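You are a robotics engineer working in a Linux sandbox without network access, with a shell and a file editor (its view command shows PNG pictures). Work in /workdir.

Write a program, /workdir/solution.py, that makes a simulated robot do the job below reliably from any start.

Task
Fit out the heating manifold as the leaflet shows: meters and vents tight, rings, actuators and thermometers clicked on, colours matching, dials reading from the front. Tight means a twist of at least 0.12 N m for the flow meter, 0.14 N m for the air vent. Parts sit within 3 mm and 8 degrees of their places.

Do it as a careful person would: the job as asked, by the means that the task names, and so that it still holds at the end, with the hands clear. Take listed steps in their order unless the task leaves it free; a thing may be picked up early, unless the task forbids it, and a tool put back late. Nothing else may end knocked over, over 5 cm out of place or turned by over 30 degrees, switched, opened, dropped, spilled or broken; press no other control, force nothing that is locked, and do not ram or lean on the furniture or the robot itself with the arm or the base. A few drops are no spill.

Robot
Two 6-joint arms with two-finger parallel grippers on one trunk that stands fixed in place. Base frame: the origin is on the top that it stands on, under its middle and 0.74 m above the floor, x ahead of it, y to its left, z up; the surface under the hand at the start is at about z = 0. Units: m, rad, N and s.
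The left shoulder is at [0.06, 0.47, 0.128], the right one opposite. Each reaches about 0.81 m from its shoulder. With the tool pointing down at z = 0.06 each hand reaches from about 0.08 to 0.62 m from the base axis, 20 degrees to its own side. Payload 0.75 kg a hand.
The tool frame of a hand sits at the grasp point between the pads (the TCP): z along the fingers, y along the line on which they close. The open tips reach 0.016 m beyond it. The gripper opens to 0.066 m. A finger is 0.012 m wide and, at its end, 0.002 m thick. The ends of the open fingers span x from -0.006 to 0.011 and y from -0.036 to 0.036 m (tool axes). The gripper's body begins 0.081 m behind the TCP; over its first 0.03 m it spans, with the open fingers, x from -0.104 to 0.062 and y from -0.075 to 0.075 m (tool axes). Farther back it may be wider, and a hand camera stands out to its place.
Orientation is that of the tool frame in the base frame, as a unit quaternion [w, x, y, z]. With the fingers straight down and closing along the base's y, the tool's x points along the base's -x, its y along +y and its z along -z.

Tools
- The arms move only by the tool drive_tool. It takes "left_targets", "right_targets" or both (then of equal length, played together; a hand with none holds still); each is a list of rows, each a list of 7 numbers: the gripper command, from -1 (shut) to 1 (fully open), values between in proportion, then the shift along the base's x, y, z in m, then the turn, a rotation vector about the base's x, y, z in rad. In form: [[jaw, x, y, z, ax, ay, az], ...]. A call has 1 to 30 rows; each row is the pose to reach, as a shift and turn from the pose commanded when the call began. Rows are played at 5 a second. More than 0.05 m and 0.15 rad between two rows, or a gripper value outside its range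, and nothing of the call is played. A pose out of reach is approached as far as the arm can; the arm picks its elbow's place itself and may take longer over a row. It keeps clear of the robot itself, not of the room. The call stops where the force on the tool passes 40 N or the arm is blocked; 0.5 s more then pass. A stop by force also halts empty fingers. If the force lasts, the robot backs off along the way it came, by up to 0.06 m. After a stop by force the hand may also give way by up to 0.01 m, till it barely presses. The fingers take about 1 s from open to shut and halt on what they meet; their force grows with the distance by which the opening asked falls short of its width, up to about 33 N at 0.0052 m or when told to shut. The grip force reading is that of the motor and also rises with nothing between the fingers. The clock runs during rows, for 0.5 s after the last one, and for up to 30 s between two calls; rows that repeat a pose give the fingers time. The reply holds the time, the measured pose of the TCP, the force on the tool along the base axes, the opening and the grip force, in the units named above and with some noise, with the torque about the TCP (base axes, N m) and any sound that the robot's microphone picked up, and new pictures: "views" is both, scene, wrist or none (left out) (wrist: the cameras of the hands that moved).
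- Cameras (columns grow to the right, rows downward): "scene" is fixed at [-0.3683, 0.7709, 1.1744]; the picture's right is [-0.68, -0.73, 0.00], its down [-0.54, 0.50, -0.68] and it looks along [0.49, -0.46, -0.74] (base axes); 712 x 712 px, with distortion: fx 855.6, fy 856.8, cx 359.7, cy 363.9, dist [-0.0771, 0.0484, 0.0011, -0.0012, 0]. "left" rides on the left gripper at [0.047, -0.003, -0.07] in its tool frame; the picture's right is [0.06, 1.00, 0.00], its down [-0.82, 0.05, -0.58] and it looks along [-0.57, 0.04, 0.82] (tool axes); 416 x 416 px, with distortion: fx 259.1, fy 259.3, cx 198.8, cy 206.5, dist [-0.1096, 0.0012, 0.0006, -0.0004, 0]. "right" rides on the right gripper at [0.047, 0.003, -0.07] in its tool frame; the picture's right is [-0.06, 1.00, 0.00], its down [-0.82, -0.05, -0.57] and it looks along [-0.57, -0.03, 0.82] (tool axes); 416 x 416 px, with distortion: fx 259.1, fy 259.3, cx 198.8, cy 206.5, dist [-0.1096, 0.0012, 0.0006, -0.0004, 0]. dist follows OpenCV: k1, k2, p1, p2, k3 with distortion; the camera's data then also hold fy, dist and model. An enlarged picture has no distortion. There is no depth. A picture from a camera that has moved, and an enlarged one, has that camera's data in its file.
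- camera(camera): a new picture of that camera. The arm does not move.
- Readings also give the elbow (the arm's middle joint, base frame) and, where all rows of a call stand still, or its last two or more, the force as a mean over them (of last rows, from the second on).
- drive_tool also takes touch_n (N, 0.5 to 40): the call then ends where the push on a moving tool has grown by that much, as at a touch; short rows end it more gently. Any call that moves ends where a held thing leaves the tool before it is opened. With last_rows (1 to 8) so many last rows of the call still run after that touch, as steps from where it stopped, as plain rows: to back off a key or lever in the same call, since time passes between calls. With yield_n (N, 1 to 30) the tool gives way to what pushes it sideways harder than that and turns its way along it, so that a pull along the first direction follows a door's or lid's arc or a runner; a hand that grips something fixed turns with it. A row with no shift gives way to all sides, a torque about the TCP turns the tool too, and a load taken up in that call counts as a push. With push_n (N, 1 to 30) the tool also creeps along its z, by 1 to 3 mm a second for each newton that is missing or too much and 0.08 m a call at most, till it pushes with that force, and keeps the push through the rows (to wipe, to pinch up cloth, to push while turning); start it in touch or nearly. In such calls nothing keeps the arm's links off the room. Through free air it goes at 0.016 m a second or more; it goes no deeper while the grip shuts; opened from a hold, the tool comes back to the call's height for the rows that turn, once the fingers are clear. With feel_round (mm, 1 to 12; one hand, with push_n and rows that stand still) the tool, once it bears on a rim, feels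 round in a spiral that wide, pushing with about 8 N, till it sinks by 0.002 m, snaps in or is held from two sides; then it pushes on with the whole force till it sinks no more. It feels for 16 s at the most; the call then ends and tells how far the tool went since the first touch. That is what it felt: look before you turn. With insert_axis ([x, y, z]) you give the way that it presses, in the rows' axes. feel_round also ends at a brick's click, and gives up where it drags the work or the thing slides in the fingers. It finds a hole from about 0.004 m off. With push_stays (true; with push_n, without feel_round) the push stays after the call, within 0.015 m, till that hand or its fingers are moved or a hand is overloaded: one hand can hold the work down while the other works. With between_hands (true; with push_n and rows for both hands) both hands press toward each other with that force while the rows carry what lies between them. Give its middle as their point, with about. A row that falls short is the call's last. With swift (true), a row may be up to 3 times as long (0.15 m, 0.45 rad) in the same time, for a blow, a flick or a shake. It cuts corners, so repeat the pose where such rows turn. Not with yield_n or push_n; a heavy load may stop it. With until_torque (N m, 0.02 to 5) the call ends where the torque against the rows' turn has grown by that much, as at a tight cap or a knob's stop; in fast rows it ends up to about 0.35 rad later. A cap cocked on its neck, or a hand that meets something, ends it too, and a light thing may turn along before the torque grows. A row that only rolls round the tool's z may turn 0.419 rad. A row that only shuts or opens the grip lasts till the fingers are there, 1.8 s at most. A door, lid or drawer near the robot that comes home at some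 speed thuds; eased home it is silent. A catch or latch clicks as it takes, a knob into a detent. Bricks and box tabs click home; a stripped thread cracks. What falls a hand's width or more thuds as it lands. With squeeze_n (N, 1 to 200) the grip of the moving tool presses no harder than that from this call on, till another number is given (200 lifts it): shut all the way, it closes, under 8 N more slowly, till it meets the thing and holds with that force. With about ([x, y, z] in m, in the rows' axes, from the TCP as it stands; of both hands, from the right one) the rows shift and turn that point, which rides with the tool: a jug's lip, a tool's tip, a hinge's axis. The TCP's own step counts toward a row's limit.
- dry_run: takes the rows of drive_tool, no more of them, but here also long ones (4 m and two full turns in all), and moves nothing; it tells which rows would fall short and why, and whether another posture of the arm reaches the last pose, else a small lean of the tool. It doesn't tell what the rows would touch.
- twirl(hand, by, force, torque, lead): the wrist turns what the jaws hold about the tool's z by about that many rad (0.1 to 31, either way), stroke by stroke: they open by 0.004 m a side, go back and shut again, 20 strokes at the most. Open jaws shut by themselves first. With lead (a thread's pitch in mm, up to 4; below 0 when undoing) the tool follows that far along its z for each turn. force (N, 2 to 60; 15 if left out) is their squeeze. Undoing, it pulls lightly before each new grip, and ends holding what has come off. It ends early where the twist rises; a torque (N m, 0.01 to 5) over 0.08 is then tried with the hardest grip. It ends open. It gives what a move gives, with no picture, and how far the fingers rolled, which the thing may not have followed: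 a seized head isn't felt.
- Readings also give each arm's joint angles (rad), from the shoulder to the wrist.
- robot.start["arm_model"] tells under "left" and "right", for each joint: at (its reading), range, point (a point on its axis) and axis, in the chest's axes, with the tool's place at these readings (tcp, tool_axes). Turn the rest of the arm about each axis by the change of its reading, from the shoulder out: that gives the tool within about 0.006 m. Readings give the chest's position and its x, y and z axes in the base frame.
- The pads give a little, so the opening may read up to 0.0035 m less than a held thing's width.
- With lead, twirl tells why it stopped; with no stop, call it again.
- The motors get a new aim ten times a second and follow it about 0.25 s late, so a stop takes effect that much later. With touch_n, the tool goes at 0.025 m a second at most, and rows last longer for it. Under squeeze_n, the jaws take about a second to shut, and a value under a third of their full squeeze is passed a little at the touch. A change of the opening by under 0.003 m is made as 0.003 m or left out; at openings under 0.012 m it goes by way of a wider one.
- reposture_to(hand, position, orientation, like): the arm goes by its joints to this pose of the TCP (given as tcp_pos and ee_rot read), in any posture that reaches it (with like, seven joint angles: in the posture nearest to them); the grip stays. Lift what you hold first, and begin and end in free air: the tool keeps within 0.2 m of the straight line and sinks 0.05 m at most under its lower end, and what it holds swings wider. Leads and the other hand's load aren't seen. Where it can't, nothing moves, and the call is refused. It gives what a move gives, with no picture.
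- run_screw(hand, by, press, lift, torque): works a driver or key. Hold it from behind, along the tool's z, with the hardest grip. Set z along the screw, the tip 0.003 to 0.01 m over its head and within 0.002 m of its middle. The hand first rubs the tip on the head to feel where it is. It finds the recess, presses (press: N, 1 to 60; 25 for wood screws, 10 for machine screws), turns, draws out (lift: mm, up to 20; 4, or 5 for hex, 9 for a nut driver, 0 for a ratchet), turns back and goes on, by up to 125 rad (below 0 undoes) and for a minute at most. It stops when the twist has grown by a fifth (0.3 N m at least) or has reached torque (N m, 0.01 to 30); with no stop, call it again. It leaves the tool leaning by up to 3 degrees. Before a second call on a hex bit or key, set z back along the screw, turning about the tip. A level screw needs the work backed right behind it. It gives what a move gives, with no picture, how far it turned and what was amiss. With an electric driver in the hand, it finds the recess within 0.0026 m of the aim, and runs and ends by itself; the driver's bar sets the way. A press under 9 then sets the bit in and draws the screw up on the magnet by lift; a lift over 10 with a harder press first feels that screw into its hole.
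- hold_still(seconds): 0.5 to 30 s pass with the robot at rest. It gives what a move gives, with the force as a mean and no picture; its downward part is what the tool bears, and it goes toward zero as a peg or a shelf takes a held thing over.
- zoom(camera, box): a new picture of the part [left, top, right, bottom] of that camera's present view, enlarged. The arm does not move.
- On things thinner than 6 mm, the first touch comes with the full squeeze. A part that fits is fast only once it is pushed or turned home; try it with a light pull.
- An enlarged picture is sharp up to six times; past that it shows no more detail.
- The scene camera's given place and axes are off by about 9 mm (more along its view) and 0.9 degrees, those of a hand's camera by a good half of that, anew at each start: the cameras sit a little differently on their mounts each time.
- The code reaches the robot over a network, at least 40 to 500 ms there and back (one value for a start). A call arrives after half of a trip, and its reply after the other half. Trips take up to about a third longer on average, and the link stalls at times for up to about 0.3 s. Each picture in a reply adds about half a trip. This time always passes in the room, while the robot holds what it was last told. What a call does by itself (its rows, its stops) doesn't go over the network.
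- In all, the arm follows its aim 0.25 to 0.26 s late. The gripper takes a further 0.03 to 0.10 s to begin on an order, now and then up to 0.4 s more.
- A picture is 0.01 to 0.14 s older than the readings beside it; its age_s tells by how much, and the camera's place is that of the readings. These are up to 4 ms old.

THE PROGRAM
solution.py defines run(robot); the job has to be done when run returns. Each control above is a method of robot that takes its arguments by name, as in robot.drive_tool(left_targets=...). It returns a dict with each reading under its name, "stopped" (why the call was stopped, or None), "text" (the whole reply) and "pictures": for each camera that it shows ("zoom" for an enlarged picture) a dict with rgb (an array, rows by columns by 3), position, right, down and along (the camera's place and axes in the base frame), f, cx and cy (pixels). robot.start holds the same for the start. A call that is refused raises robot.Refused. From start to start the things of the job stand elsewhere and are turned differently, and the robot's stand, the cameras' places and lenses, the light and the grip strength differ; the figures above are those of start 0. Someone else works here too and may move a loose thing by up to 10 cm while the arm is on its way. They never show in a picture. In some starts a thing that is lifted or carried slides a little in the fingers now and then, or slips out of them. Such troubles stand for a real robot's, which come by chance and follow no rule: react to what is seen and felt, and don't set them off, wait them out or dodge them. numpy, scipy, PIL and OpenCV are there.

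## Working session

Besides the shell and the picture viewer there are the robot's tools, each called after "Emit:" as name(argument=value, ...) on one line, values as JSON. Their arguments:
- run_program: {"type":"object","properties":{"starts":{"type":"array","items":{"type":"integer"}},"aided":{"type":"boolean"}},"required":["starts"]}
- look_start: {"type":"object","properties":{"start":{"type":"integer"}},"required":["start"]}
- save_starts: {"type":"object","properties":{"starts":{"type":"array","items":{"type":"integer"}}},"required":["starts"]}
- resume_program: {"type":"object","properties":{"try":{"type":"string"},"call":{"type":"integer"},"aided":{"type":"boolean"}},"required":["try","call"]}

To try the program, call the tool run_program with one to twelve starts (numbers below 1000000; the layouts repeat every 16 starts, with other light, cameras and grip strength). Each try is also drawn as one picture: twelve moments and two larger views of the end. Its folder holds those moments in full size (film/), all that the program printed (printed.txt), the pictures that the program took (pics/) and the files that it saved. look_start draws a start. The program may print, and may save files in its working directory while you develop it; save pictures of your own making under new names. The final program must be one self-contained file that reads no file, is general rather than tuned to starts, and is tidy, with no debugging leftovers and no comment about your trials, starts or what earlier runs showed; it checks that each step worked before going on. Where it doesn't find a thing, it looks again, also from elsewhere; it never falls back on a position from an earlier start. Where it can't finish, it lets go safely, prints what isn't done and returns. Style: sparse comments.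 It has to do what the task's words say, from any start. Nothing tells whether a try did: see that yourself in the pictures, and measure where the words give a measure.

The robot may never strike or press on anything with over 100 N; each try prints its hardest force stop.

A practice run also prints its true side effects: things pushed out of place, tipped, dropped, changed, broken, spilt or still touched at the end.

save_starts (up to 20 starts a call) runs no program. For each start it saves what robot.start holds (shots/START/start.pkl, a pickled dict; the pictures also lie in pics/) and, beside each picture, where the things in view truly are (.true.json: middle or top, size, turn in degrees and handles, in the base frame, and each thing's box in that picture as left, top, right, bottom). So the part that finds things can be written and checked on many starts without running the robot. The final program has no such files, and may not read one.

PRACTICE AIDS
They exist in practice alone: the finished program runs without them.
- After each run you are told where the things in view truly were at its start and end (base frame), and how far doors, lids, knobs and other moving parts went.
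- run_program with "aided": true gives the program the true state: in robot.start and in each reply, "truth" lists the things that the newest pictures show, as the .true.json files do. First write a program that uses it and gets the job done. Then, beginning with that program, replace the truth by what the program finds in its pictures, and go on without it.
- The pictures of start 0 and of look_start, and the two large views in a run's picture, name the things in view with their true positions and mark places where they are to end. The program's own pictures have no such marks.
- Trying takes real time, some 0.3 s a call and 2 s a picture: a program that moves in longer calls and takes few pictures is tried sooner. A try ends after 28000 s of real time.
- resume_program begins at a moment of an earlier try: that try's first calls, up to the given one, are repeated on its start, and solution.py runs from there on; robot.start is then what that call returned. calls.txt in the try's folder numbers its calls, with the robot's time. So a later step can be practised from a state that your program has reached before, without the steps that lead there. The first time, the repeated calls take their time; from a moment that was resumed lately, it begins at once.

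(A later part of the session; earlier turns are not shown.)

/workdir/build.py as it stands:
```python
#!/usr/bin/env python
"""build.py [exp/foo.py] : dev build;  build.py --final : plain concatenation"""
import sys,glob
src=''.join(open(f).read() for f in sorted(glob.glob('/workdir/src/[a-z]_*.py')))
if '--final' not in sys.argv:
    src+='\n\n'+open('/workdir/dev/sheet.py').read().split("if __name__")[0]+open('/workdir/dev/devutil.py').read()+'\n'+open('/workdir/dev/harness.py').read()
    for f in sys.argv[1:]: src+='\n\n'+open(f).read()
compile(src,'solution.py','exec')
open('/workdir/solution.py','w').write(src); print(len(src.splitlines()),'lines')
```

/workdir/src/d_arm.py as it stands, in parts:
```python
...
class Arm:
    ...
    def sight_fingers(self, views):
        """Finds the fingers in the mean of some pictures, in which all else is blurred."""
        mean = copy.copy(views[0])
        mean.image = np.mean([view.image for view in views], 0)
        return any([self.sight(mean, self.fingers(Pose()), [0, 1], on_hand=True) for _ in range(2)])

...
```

```bash
cd /workdir; sed -n 1,86p src/a_geom.py; cat src/c_models.py
```

```text
import copy
import itertools
import re

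import numpy as np
import cv2
from scipy import ndimage
from scipy.optimize import linear_sum_assignment
from scipy.spatial import ConvexHull
from scipy.spatial.transform import Rotation

MM = 0.001
EX, EY, EZ = np.eye(3)
DOWN = np.diag([-1.0, 1.0, -1.0])


# ---------------------------------------------------------------- geometry

def rot(v):
    return cv2.Rodrigues(np.array(v, float))[0]


def rotvec(R):
    return Rotation.from_matrix(R).as_rotvec()


def norm(v):
    return float(np.linalg.norm(v))


def unit(v):
    return np.asarray(v, float) / max(norm(v), 1e-12)


def wrap(a):
    return (a + np.pi) % (2 * np.pi) - np.pi


def swing(a, b):
    """The smallest rotation vector that turns direction a into b."""
    axis = np.cross(a, b)
    return unit(axis) * np.arctan2(norm(axis), np.dot(a, b))


def heading(v):
    return float(np.arctan2(v[1], v[0]))


class Pose:
    def __init__(self, p=(0, 0, 0), R=None):
        self.p = np.array(p, float)
        self.R = np.eye(3) if R is None else np.array(R, float)

    def __mul__(self, other):
        return Pose(self(other.p), self.R @ other.R)

    def __call__(self, points):
        return np.asarray(points, float) @ self.R.T + self.p

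    def inv(self):
        return Pose(-self.p @ self.R, self.R.T)

    def moved(self, shift, turn=(0, 0, 0)):
        return Pose(self.p + shift, rot(turn) @ self.R)

    def minus(self, other):
        return np.r_[self.p - other.p, rotvec(self.R @ other.R.T)]

    @property
    def axis(self):
        return self.R[:, 2]

    @property
    def yaw(self):
        return heading(self.R[:, 0])


class View:
    """A picture with its lens and the pose of its camera."""

    def __init__(self, picture):
        u, _, v = np.linalg.svd(np.array([picture[k] for k in ("right", "down", "along")], float).T)
        self.given = self.pose = Pose(picture["position"], u @ v)
        self.f = np.array([picture["f"], picture.get("fy", picture["f"])], float)
        self.c = np.array([picture["cx"], picture["cy"]], float)
        self.dist = np.array(picture.get("dist", [0] * 5), float)


# ---------------------------------------------------------------- the things (sizes in mm)

ROW = 42.5
STATIONS = (82.5, 27.5, -27.5, -82.5)
WELL_Y, VENT_Y = 140, -138
PITCH = 2 * MM
ROOMS = ("yellow", "green", "orange", "purple")


def manifold_solids(rooms=ROOMS):
    """Origin on the table between the bars; x towards the supply bar, y towards the ball valves."""
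    solids = [box("plate", -97.5, 77.5, -179.8, 210.2, 0, 4)]
    for y, colour in zip(STATIONS, rooms):
        solids += [
            box(colour, -94.3, -76.6, y - 22.9, y + 22.9, 4, 4.2),
            Lathe("brass", [(12.1, 58), (12.1, 69.3), (11.3, 70.1), (0, 70.1)], (ROW, y)),
            prism("brass", polygon(16.3, 6, (-ROW, y)), 58, 61),
            Lathe("brass", [(12.9, 61), (12.9, 72.3), (11.4, 73.8), (5, 73.8), (5, 78), (1.5, 79),
                            (1.5, 84), (0, 84)], (-ROW, y))]
        solids += [prism("brass", polygon(10.2, 6, (x, y)), 8.5, 25) for x in (-ROW, ROW)]
    for x, colour in ((-ROW, "blue"), (ROW, "red")):
        section = [(x + a * u, 41.5 + b * v) for a in (-1, 1) for b in (-1, 1)
                   for u, v in ((17.5, 14.5), (15.5, 16.5))]
        solids += [
            prism("steel", section, -159, 164, False, (0, 2, 1)),
            Lathe("brass", [(11.4, 58), (11.4, 69.2), (10.6, 70), (0, 70)], (x, VENT_Y)),
            Lathe("brass", [(8.6, 58), (8.6, 81.8), (8, 82.4), (0, 82.4)], (x, WELL_Y)),
            box(colour, x - 19.3, x + 19.3, 181.6, 192.9, 65.5, 70.9),
            prism("brass", polygon(14.2, 6, (x, 42.3)), -167.7, -159, order=(0, 2, 1)),
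            prism("brass", polygon(14.6, 8, (x, 42.3)), 164, 204.8, order=(0, 2, 1))]
        solids += [box("black", x - 19.3, x + 19.3, y - 7, y + 7, 4, 25) for y in (-111.2, 113)]
    return solids


TRAY = [box("tray", -55, 55, -105, 105, 0, 28)]
TRAY_TOP = 28 * MM
SLOTS = [np.array([x, 53 * (k - 1.5), 0]) * MM for x in (-30, 30) for k in range(4)]
EASEL = [prism("plate", [(0, 2), (3, 1), (151, 257), (148, 258)], -213, 213, order=(0, 2, 1)),
         box("plate", 0, 192, -213, 213, 0, 2)]
EASEL_BULK = [prism("black", [(-3, 0), (148, 260), (195, 0)], -215, 215, False, (0, 2, 1))]
TRUNK = [prism("black", polygon(56, 12), 0, 90, False), prism("black", polygon(30, 8), 90, 900, False)]
ARM_BASE = [prism("black", polygon(108, 8, phase=np.pi / 8), 0, 14, False),
            prism("black", polygon(68, 12), 14, 175, False)]


class Kind:
    """A sort of part, upright on its origin.

    grip is the height of the fingertips and width their distance. Its marks are the stuffs by which it is
    spotted, with their heights. stem is how deep it stands in the tray, and tilts are the ways in which
    it can rest on the table. rim, entered and seat are the heights of its origin on the manifold where it
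    meets its place, where it stops sliding in, and where it ends. A push fit is pressed with the fingers
    at the distance press.
    """

    def __init__(self, name, solids, count, marks, tilts, height, grip, width, rim, entered, seat, stem=0, press=0):
        self.name, self.solids, self.count, self.tilts = name, solids, count, np.radians(tilts)
        self.marks = [(STUFF.index(stuff), z * MM) for stuff, z in marks.items()]
        self.height, self.grip, self.width = height * MM, grip * MM, width * MM
        self.rim, self.entered, self.seat = rim * MM, entered * MM, seat * MM
        self.stem, self.press = stem * MM, press * MM
        self.threaded, self.dial = bool(stem and not press), bool(stem and press)
        self.corners = np.concatenate([solid.corners for solid in solids])
        self.radius = np.hypot(self.height, self.width) / 2
        self.side = self.tilts[self.tilts > 0][0]
        self.top = self.corners[np.hypot(*self.corners[:, :2].T) > self.press / 2, 2].max()

    def resting(self, R, level=0.0):
        """The height of its origin when it rests on a level, turned that way."""
        return level - (self.corners @ R[2]).min()


def hoop(outer, inner, bore, radius, low, high):
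    return [Lathe(outer, [(bore, low), (radius, low), (radius, high), (bore, high)]),
            Lathe(inner, [(bore, high), (bore, low)])]


METER = Kind("flow meter", [
    Lathe("bronze", [(0, 0), (7.5, 0), (7.5, 10)]),
    Lathe("black", [(7.5, 10), (12.3, 10), (12.3, 23.8), (7.05, 23.8)]),
    Lathe("glass", [(7.05, 23.8), (7.05, 62), (5, 64), (0, 64)])],
    4, {"black": 19}, (0, 94), height=64, grip=14, width=25, rim=70, entered=66, seat=60, stem=10)
VENT = Kind("air vent", [
    Lathe("bronze", [(0, 0), (7, 0), (7, 10), (11.3, 10), (11.3, 15.4), (13.6, 15.9), (13.9, 49.5), (13.3, 50.5),
                     (4.1, 50.5)]),
    Lathe("black", [(4.1, 50.5), (4.1, 58), (0, 58)])],
    2, {"bronze": 36}, (0, 90), height=58, grip=30, width=28, rim=70, entered=64, seat=60, stem=10)
COLLAR = Kind("lock collar", hoop("red", "wine", 7.8, 12.2, 0.7, 11.5),
              4, {"red": 8}, (0, 90), height=12, grip=3, width=25, rim=124, entered=84, seat=84)
RING = Kind("adapter ring", hoop("grey", "black", 13.7, 17.6, 0.7, 11),
            4, {"grey": 9}, (0, 90), height=12, grip=3, width=35, rim=74, entered=64, seat=62, press=29)
ACTUATORS = {colour: Kind(colour + " actuator", [
    Lathe("white", [(7, 8), (18.5, 8), (18.5, 0), (21, 0), (21, 42)]), Lathe("grey", [(7, 8), (0, 8)]),
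    Lathe(colour, [(21, 42), (21, 46.6), (17.5, 50), (8, 50)]), Lathe("white", [(8, 50), (8, 51.6), (0, 51.6)])],
    1, {colour: 47, "white": 14}, (0, 90, 180), height=52, grip=28, width=42, rim=74, entered=68, seat=66, press=24)
    for colour in ROOMS}
THERMOMETERS = {colour: Kind(colour + " thermometer", [
    Lathe("steel", [(0, 0), (3, 0), (3, 21)]), Lathe("dial", [(17.3, 33.8), (0, 33.8)]),
    Lathe(colour, [(3, 21), (19.4, 21), (19.4, 32.8), (18.4, 33.8), (17.3, 33.8)])],
    1, {colour: 28}, (52, 90, 180), height=34, grip=24, width=39, rim=82.4, entered=74, seat=61.4, stem=21, press=32)
    for colour in ("red", "blue")}
KINDS = [METER, VENT, COLLAR, RING, *ACTUATORS.values(), *THERMOMETERS.values()]


def dial_print():
    """The print on a dial at ten pixels to the mm, with the top of its scale up."""
    def at(radius, degrees):
        return np.round(180 + 10 * radius * (rot(EZ * np.radians(degrees)) @ -EY)[:2]).astype(int)

    face, font = np.zeros((360, 360), np.uint8), cv2.FONT_HERSHEY_SIMPLEX
    for degrees in range(-120, 121, 15):
        cv2.line(face, at(14.3 if degrees % 60 else 13.2, degrees), at(16.3, degrees), 255, 4)
    for text, degrees, size in [(str(40 + d // 3), d, 1.4) for d in range(-120, 121, 60)] + [("'C", 180, 2.2)]:
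        width, height = cv2.getTextSize(text, font, size, 1)[0]
        cv2.putText(face, text, at(9.5, degrees) + (-width // 2, height // 2), font, size, 255, int(3 * size))
    cv2.line(face, at(0, 0), at(15, -60), 255, 7)
    return cv2.GaussianBlur(face.astype(np.float32), (0, 0), 4)


DIAL_PRINT = dial_print()


def finger_solids(side):
    """One finger in the tool's axes, measured from its tip's inner face."""
    tip = [(8.7, 0, 16.9), (-1.5, 0, 16.8), (-27.4, 7.15, -55), (18.5, 6.4, -36), (18.9, 24.5, -36),
           (-20.6, 24.5, -36)]
    knuckle = [(x, y, z) for y in (5, 34) for x, z in ((19, -35), (27, -42), (31, -54), (31, -75), (-30, -75),
                                                        (-29, -55))]
    return [Hull("black", np.array(tip) * (1, side, 1)), Hull("black", np.array(knuckle) * (1, side, 1), False)]


TIP = 16.5 * MM
FINGERS = {side: finger_solids(side) for side in (-1, 1)}
FINGER_SKIN = np.concatenate([skin(solid, spacing * MM) for solid, spacing in zip(
    FINGERS[1] + [box("black", -4, 10.5, 0, 3, 8, 16.5)], (9, 12, 6))])
PALM_SKIN = np.concatenate([skin(box("black", -104, 62, -75, 75, -86, -81), 13 * MM),
                            skin(box("black", -104, 62, -75, 75, -150, -110), 45 * MM),
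                            skin(box("black", 30, 62, -20, 20, -81, -62), 14 * MM)])


def hand_skin(opening):
    finger = FINGER_SKIN + EY * opening / 2
    return np.r_[finger, finger * (1, -1, 1), PALM_SKIN]
```

```bash
cd /workdir; cat src/f_plan.py
```

```text
# ---------------------------------------------------------------- planning

YAWS = np.arange(24) * np.pi / 12
TILTS = (0, 0.2, -0.2, 0.45, -0.45, 0.7, -0.7, 0.87)
BANKS = (0, 0.3, -0.3, 0.55, -0.55)
PLAY, TURNING_PLAY = 12 * MM, 9 * MM
MARGINS = np.interp(hand_skin(0)[:, 2], [-0.081, TIP], [0.02, 0.005])
NOWHERE = (np.inf, None)
# The cost of setting a thing down on the way.
DETOUR = 10


def cheapest(options):
    return min(options, key=lambda option: option[0], default=NOWHERE)


def slant(hold):
    """The angle between the fingers and the axis of what they hold; 0 for a grip from its top."""
    return float(np.arctan2(hold.axis[0], -hold.axis[2]))


class Room:
    """The obstacles of one moment, without the thing that is being handled."""

    def __init__(self, world, but=None):
        bodies = [(EASEL_BULK if solids is EASEL else solids, pose) for solids, pose in world.bodies([but])]
        bodies += world.robot
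        self.shunned = world.shunned
        self.solids = [(solid, pose.inv()) for solids, pose in bodies for solid in solids]
        corners = [pose(solid.corners) for solids, pose in bodies for solid in solids]
        self.low, self.high = (np.array([limit(c, 0) for c in corners]) for limit in (np.min, np.max))

    def shares(self, points, margins):
        """For the table and each obstacle near by, the smallest share of a margin that the points leave."""
        margins = np.broadcast_to(margins, len(points))
        shares = [np.min(points[:, 2] / margins)]
        low, high = points.min(0) - margins.max(), points.max(0) + margins.max()
        for k in np.flatnonzero(np.all((self.low < high) & (self.high > low), 1)):
            solid, inverse = self.solids[k]
            near = points[:, 2] - margins < self.high[k, 2]
            if near.any():
                shares.append(np.min(solid.distance(inverse(points[near])) / margins[near]))
        return np.minimum(shares, 1)

    def space(self, points):
        return np.min([solid.distance(inverse(points)) for solid, inverse in self.solids], 0)

    def cost(self, arm, tool, opening):
        """How awkward a pose of the hand is; infinite if it is out of reach or collides."""
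        q, slack = arm.joints_for(tool, 0)
        if slack < 0.006 or not arm.allows(q):
            return np.inf
        shares = self.shares(tool(hand_skin(opening)), MARGINS)
        if shares.min() < 0.15 or arm.cramp(tool) > 0.015:
            return np.inf
        apart = np.array([norm(tool.minus(other) / np.repeat([0.04, 0.6], 3)) for other in self.shunned])
        failures = np.sum(2 * np.exp(-apart ** 2) + 4 * (apart < 0.25))
        posture = 0.2 * q[3] ** 2 + 2 * max(0.6 - q[4], 0) + 0.06 * q[5] ** 2 + 20 * max(0.025 - slack, 0)
        leaning = 3 * (1 + tool.axis[2]) + 4 * abs(tool.R[2, 1])
        crowding = 200 * max(arm.cramp(tool) + 0.015, 0) + 1.5 * DETOUR * arm.passes_trunk(tool)
        return 3 * np.sum((1 - shares) ** 2) + posture + leaning + crowding + failures


def grasps(thing, arm):
    """Poses of the hand that take a thing across its diameter; round a lying one the hand may bank."""
    kind, pose = thing.kind, thing.pose
    floor = max(pose(kind.corners)[:, 2].min(), -0.7 * MM) + 2 * MM
    tips = np.array([(x * MM, side * (kind.width + PLAY) / 2, TIP) for x in (-1.5, 8.7) for side in (-1, 1)])
    yaws = YAWS[np.abs(np.cos(YAWS) * pose.axis[1] - np.sin(YAWS) * pose.axis[0]) < 0.135]
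    for yaw, tilt, bank in itertools.product(yaws, TILTS, BANKS if abs(pose.axis[2]) < 0.9 else [0]):
        tool = hand_pose(pose(EZ * (kind.grip + 5 * MM)), yaw, tilt)
        across = tool.R[:, 1]
        tool = tool.moved(0, swing(across, across - (across @ pose.axis) * pose.axis)).moved(0, pose.axis * bank)
        angle = abs(slant(tool.inv() * pose))
        tool.p -= tool.R @ (2.5 * MM, 0, TIP - (5 + 3 * np.sin(angle)) * MM)
        if angle < 1.2:
            tool.p += pose.axis * max(kind.grip - (pose.inv() * tool)(tips)[:, 2].min(), 0)
        tool.p += tool.axis * np.clip((floor - tool(tips)[:, 2].min()) / tool.axis[2], -4.5 * MM, 0)
        if thing.upright:
            # Close to the arm's foot the fingertips only just span the thing's axis.
            out = np.cross(across, EZ) * np.sign(np.cross(across, EZ) @ (tool.p - arm.shoulder))
            tool.p += out * max(min(arm.cramp(tool) + 0.015, np.max((pose.p - tool(tips)) @ out) - 3 * MM), 0)
        yield tool


class Plan:
    """Finds the next move that brings a thing nearer to a site: onto it, upright within reach, or onto its side."""

    def __init__(self, world, arms, thing, site):
        self.arms, self.thing, self.kind, self.site = arms, thing, thing.kind, site
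        self.room = Room(world, thing)
        self.middle, self.trunk = world.manifold.p, world.robot[0][1].p
        self.opening = self.kind.width + PLAY
        self.known = {}

    def remembered(self, method, arm, hold):
        yaw = round(heading(hold.inv().R[:, 1]) / 0.1) if self.kind.dial else 0
        key = method.__name__, arm.name, round(slant(hold) / 0.05), yaw
            self.known[key] = method(arm, hold)

    def turned(self, hold, tilt):
        """The orientations in which a held thing can be let go with its axis at this tilt."""
        carried = Pose(R=DOWN) * hold
        turn = swing(carried.axis, [np.copysign(np.sin(tilt), carried.axis[0]), 0, np.cos(tilt)])
        return [rot(EZ * yaw) @ rot(turn) @ carried.R for yaw in YAWS] if norm(turn) < 1.15 else []

    def onto_site(self, arm, hold):
        """Cost and pose of the hand where it lets go of the thing on its site."""
        kind, p = self.kind, self.site.pose.p
        if abs(slant(hold)) > (0.8 if kind.dial else 0.3):
            return NOWHERE
        options = []
        for R in [self.site.pose.R] * kind.dial + self.turned(hold, 0):
            tool = Pose([*p[:2], kind.entered if kind.threaded else kind.seat], R) * hold.inv()
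            if arm.reaches(Pose([*p[:2], kind.rim + 3 * MM], R) * hold.inv(), 0.003):
                blind = 1 + tool.R[:, 0] @ unit((self.middle - p) * (1, 1, 0))
                askew = abs(self.site.askew(tool * hold))
                cost = self.room.cost(arm, tool, self.opening) + 0.25 * blind + 6 * (askew > 0.01) + askew
                options.append((cost, tool))
        return cheapest(options)

    def spots(self, arms):
        """Free places on the table that suit these arms, the best first."""
        grid = np.stack(np.meshgrid(np.arange(0.1, 0.5, 0.02), np.arange(-0.56, 0.57, 0.02), 0), -1).reshape(-1, 3)
        space = np.minimum(self.room.space(grid + 0.002 * EZ), self.room.space(grid + 0.05 * EZ)) - self.kind.radius
        cost = np.linalg.norm(grid - self.thing.pose.p * (1, 1, 0), axis=1) - 30 * np.minimum(space, 0.06)
        cost += 12 * np.maximum(0.2 - np.linalg.norm(grid - self.trunk, axis=1), 0)
        for arm in arms:
            reach = np.linalg.norm((grid - arm.shoulder)[:, :2], axis=1)
            cost += 12 * np.maximum(np.abs(reach - 0.36) - 0.08, 0) + 100 * (reach > 0.58)
        for stop in self.site.stops:
            cost += np.linalg.norm((grid - stop)[:, :2], axis=1) < 0.03
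        cost[space < 0.008] = np.inf
        spots = []
        while len(spots) < 4 and cost.min() < 50:
            spots.append(grid[cost.argmin()])
            cost[np.linalg.norm(grid - spots[-1], axis=1) < 0.035] = np.inf
        return spots

    def onward(self, spot):
        """The cost of going on to the site from an upright stand."""
        if tuple(spot) not in self.known:
            self.known[tuple(spot)] = self.best(Thing(self.kind, Pose(spot)), self.onto_site)[0]
        return self.known[tuple(spot)]

    def righting(self, spot, R):
        """The cost of taking the thing from its side steeply enough to stand it up."""
        key = *spot, round(heading(R[:, 2]), 1)
            thing = Thing(self.kind, Pose(spot + EZ * self.kind.resting(R), R))
            self.known[key] = min(self.room.cost(arm, tool, self.opening)
                                  for arm in self.arms for tool in grasps(thing, arm)
                                  if abs(slant(tool.inv() * thing.pose)) < 0.9 and abs(tool.R[2, 1]) < 0.1)

    def setting(self, arm, hold, spot, R):
        tool = Pose(spot + EZ * self.kind.resting(R), R) * hold.inv()
        return self.room.cost(arm, tool, self.opening), tool

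    def onto_table(self, arm, hold):
        """Cost and pose of the hand where it lets go of the thing on the way; a flat one may drop the last bit."""
        kind, angle = self.kind, abs(slant(hold))
        finisher = min(self.arms, key=lambda arm: norm(arm.shoulder - self.site.pose.p))
        tilt = min(angle, 0.8) * (angle > 0.5 and kind.height < kind.width / 2)
        stands = self.turned(hold, tilt) if kind.tilts[0] == 0 else []
        for detours, arms, limit in ((1, {arm, finisher}, DETOUR), (1.5, {arm, finisher}, np.inf), (2, {arm}, None)):
            for spot in self.spots(arms):
                cost, tool = cheapest(self.setting(arm, hold, spot, R) for R in stands)
                if cost < np.inf and (limit is None or self.onward(spot) < limit):
                    return detours * DETOUR + cost + 4 * tilt, tool
        options = []
        for spot, R in itertools.product(self.spots({arm}), self.turned(hold, kind.side)):
            cost, tool = self.setting(arm, hold, spot, R)
            if cost < np.inf:
                options.append((3 * DETOUR + cost + self.righting(spot, R), tool))
        return cheapest(options)

    def anywhere(self, arm, hold):
        """A pose in which the thing, however it hangs from the upright hand, is just above a free spot."""
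        options = []
        for spot, yaw in itertools.product(self.spots({arm}), YAWS):
            tool = hand_pose(spot, yaw)
            tool.p[2] = max(self.kind.resting((tool * hold).R) - (tool.R @ hold.p)[2], TIP + 0.003)
            options.append((self.room.cost(arm, tool, self.opening), tool))
        return cheapest(options)

    def shove(self, whole_room):
        """Cost, arm, pose and way with which shut fingers push a lying thing lengthways to where it can be taken."""
        thing, kind, options = self.thing, self.kind, []
        rolled = kind.height > kind.width and abs(thing.pose.axis[2]) < 0.3
        for length in (0.04, -0.04, 0.08, -0.08) * bool(rolled):
            way = length * unit(thing.pose.axis * (1, 1, 0))
            swept = np.concatenate([thing.pose(kind.corners) + way * k / 4 for k in range(1, 5)])
            freed = Thing(kind, thing.pose.moved(way))
            taking = min(self.room.cost(arm, tool, self.opening) for arm in self.arms for tool in grasps(freed, arm))
            if taking == np.inf or self.room.space(swept).min() < -0.003:
                continue
            behind = thing.middle - unit(way) * (kind.height / 2 + 0.012) - EZ * 0.15 * kind.width
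            way += unit(way) * 0.008
            for arm, yaw, tilt in itertools.product(self.arms, YAWS, TILTS):
                tool = hand_pose(behind, yaw, tilt) * Pose(-EZ * TIP)
                pushing = whole_room.cost(arm, tool, 0) + self.room.cost(arm, tool.moved(way), 0)
                options += [(taking + pushing, arm, tool, way)] * bool(pushing < np.inf)
        options.sort(key=lambda option: option[0])
        return next((option for option in options[:30] if option[1].permits(option[2], 0)), NOWHERE)

    def best(self, thing, destination):
        """Cost, arm and grasp with which a thing gets to a destination most easily."""
        options = []
        for arm in self.arms:
            if norm((thing.middle - arm.shoulder)[:2]) < 0.72:
                options += [(self.room.cost(arm, tool, self.opening), arm, tool) for tool in grasps(thing, arm)]
        best = np.inf, None, None
        for cost, arm, tool in sorted(options, key=lambda option: option[0]):
            if cost + DETOUR * (destination == self.onto_table) >= best[0]:
                break
            cost += self.remembered(destination, arm, tool.inv() * thing.pose)[0]
            if cost < best[0] and arm.permits(tool, self.opening):
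                best = cost, arm, tool
        return best


def site_grasp(arm, site, angle):
    """The grasp from above of the thing on a site, with the hand turned by an angle against its arm."""
    p = np.r_[site.pose.p[:2], max(site.thing.pose.p[2], site.kind.seat) + site.kind.grip + 2 * MM + TIP]
    return hand_pose(p, heading(p - arm.shoulder) + angle)


def rolls(world, arm, site):
    """The widest range of the last joint through which an arm can turn the thing on a site."""
    room, angles = Room(world, site.thing), np.linspace(2.7, -2.7, 19)
    seated = EZ * min(site.kind.seat - site.thing.pose.p[2], 0) * site.kind.threaded
    free = [room.cost(arm, site_grasp(arm, site, angle).moved(seated), site.kind.width + TURNING_PLAY) < np.inf
            for angle in angles]
    runs, count = ndimage.label(free)
    return max((angles[runs == k + 1] for k in range(count)), key=len, default=[])


def route(world, arm, goal, opening, margin=0.022):
    """Corners of a way to the goal that is no higher and no more roundabout than it has to be."""
    room, start, rng = Room(world, arm.held), arm.pose, np.random.default_rng(0)
    outline = hand_skin(opening)
    if arm.held:
        outline = np.r_[outline, arm.hold(arm.held.kind.corners)]

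    def raised(pose, height, reach=1.0, scatter=0.0):
        out = (pose.p - arm.shoulder + rng.normal(size=3) * scatter) * (1, 1, 0)
        p = arm.shoulder + unit(out) * np.clip(norm(out), 0.22 * (scatter > 0), reach)
        return Pose([*p[:2], pose.p[2] + max(height - pose(outline)[:, 2].min(), 0)], pose.R)

    heights = [0.0] * (norm((goal.p - start.p)[:2]) < 0.03) + [0.08, 0.11, 0.15, 0.19, 0.23]
    plain = itertools.product(heights, (1.0, 0.4, 0.3), [0])
    roundabout = itertools.product((0.15, 0.19), (0.55, 0.4), [0.1] * 50)
    best = 0.1, None
    for height, reach, scatter in itertools.chain(plain, roundabout):
        if best[0] >= (0.4 if scatter else 1):
            break
        first, last = height - scatter * rng.uniform(0, 1.3, 2)
        corners = [raised(start, first), raised(start, height, reach, scatter), raised(goal, height, reach, scatter),
                   raised(goal, last)]
        way = arm.way(corners[1:], arm.joints_for(arm.within_reach(corners[0]))[0], 0.025)
        share = 1.0
        for q in way[np.argsort(-np.abs(np.arange(len(way)) - len(way) / 2))]:
            allowed = arm.allows(q) or not scatter
            share = min(share, room.shares(arm.true_pose(q)(outline), margin).min()) if allowed else 0
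            if share <= best[0]:
                break
        if share > best[0]:
            best = share + 0.05, corners + [goal]
    if best[1] is None:
        raise Mishap("no free way")
    return best[1]


def lookout(world, arms, active, points, weights):
    """The arm and pose that show most of the weighted points, and the share of each weight that is left then."""
    options = []
    for arm, reach, azimuth, turn in itertools.product(arms, (0.2, 0.3, 0.4, 0.5), np.arange(-5, 6) * 0.33,
                                                       (0, 0.9, -0.9, 1.8, -1.8)):
        tool = hand_pose(arm.shoulder * (1, 1, 0) + rot(EZ * azimuth) @ (reach, 0, 0.175), azimuth + turn, -0.2)
        local = (tool * arm.true_mount).inv()(points)
        distance = np.linalg.norm(local, axis=1)
        seen = np.all(np.abs(local[:, :2]) < 0.7 * local[:, 2:], 1) * np.clip((SIGHT - 0.02 - distance) / 0.08, 0, 1)
        effort = 1 + 0.15 * (arm is not active) + 0.3 * norm(tool.p - arm.pose.p) + 0.02 * abs(turn)
        options.append((seen * np.where(local[:, 1] < 0, 1, 0.5) @ weights / effort, effort, arm, tool, seen))
    room, best, tried = Room(world), (0, None, None, None), 0
    for _, effort, arm, tool, seen in sorted(options, key=lambda option: -option[0]):
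        if arm.reaches(tool) and room.shares(tool(hand_skin(OPEN)), 0.03).min() > 0.99:
            eye = tool(arm.true_mount.p)
            distance = np.linalg.norm(points - eye, axis=1)
            fingers = [(FINGERS[side], tool * Pose(side * EY * OPEN / 2)) for side in (-1, 1)]
            clear = cast(world.bodies() + world.robot + fingers, eye, (points - eye) / distance[:, None])[0] > distance
            left = 1 - seen * np.where(clear, 0.93, 0.4)
            best = max(best, (seen * clear @ weights / effort, arm, tool, left), key=lambda option: option[0])
            tried += 1
            if tried == 14:
                break
    return best[1:]
```

```bash
cd /workdir; sed -i 's/return any(\[self.sight(mean, self.fingers(Pose()), \[0, 1\], on_hand=True) for _ in range(2)\])/return all(self.sight(mean, self.fingers(Pose()), [0, 1], on_hand=True) for _ in range(2))/' src/d_arm.py; grep -n "def sight_fingers" -A5 src/d_arm.py; python build.py --final; awk 'length>120{print FILENAME": "FNR}' solution.py; grep -nE "open\(|pickle|truth|import |print\(" solution.py; python -m pyflakes solution.py 2>&1 | head; rm -rf old/src_051; cp -r src old/src_054; cp solution.py old/final_054.py
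```

```text
245:    def sight_fingers(self, views):
246-        """Finds the fingers in the mean of some pictures, in which all else is blurred."""
247-        mean = copy.copy(views[0])
248-        mean.image = np.mean([view.image for view in views], 0)
249-        return all(self.sight(mean, self.fingers(Pose()), [0, 1], on_hand=True) for _ in range(2))
250-
2192 lines
1:import copy
2:import itertools
3:import re
5:import numpy as np
6:import cv2
7:from scipy import ndimage
8:from scipy.optimize import linear_sum_assignment
9:from scipy.spatial import ConvexHull
10:from scipy.spatial.transform import Rotation
594:def dial_print():
609:DIAL_PRINT = dial_print()
1722:            print("Nothing is fitted:", trouble)
1735:                print("Not done:", site.name)
1744:            print("Trying again after:", trouble)
1749:            print("Could not draw back:", trouble)
python3.13: No module named pyflakes
```

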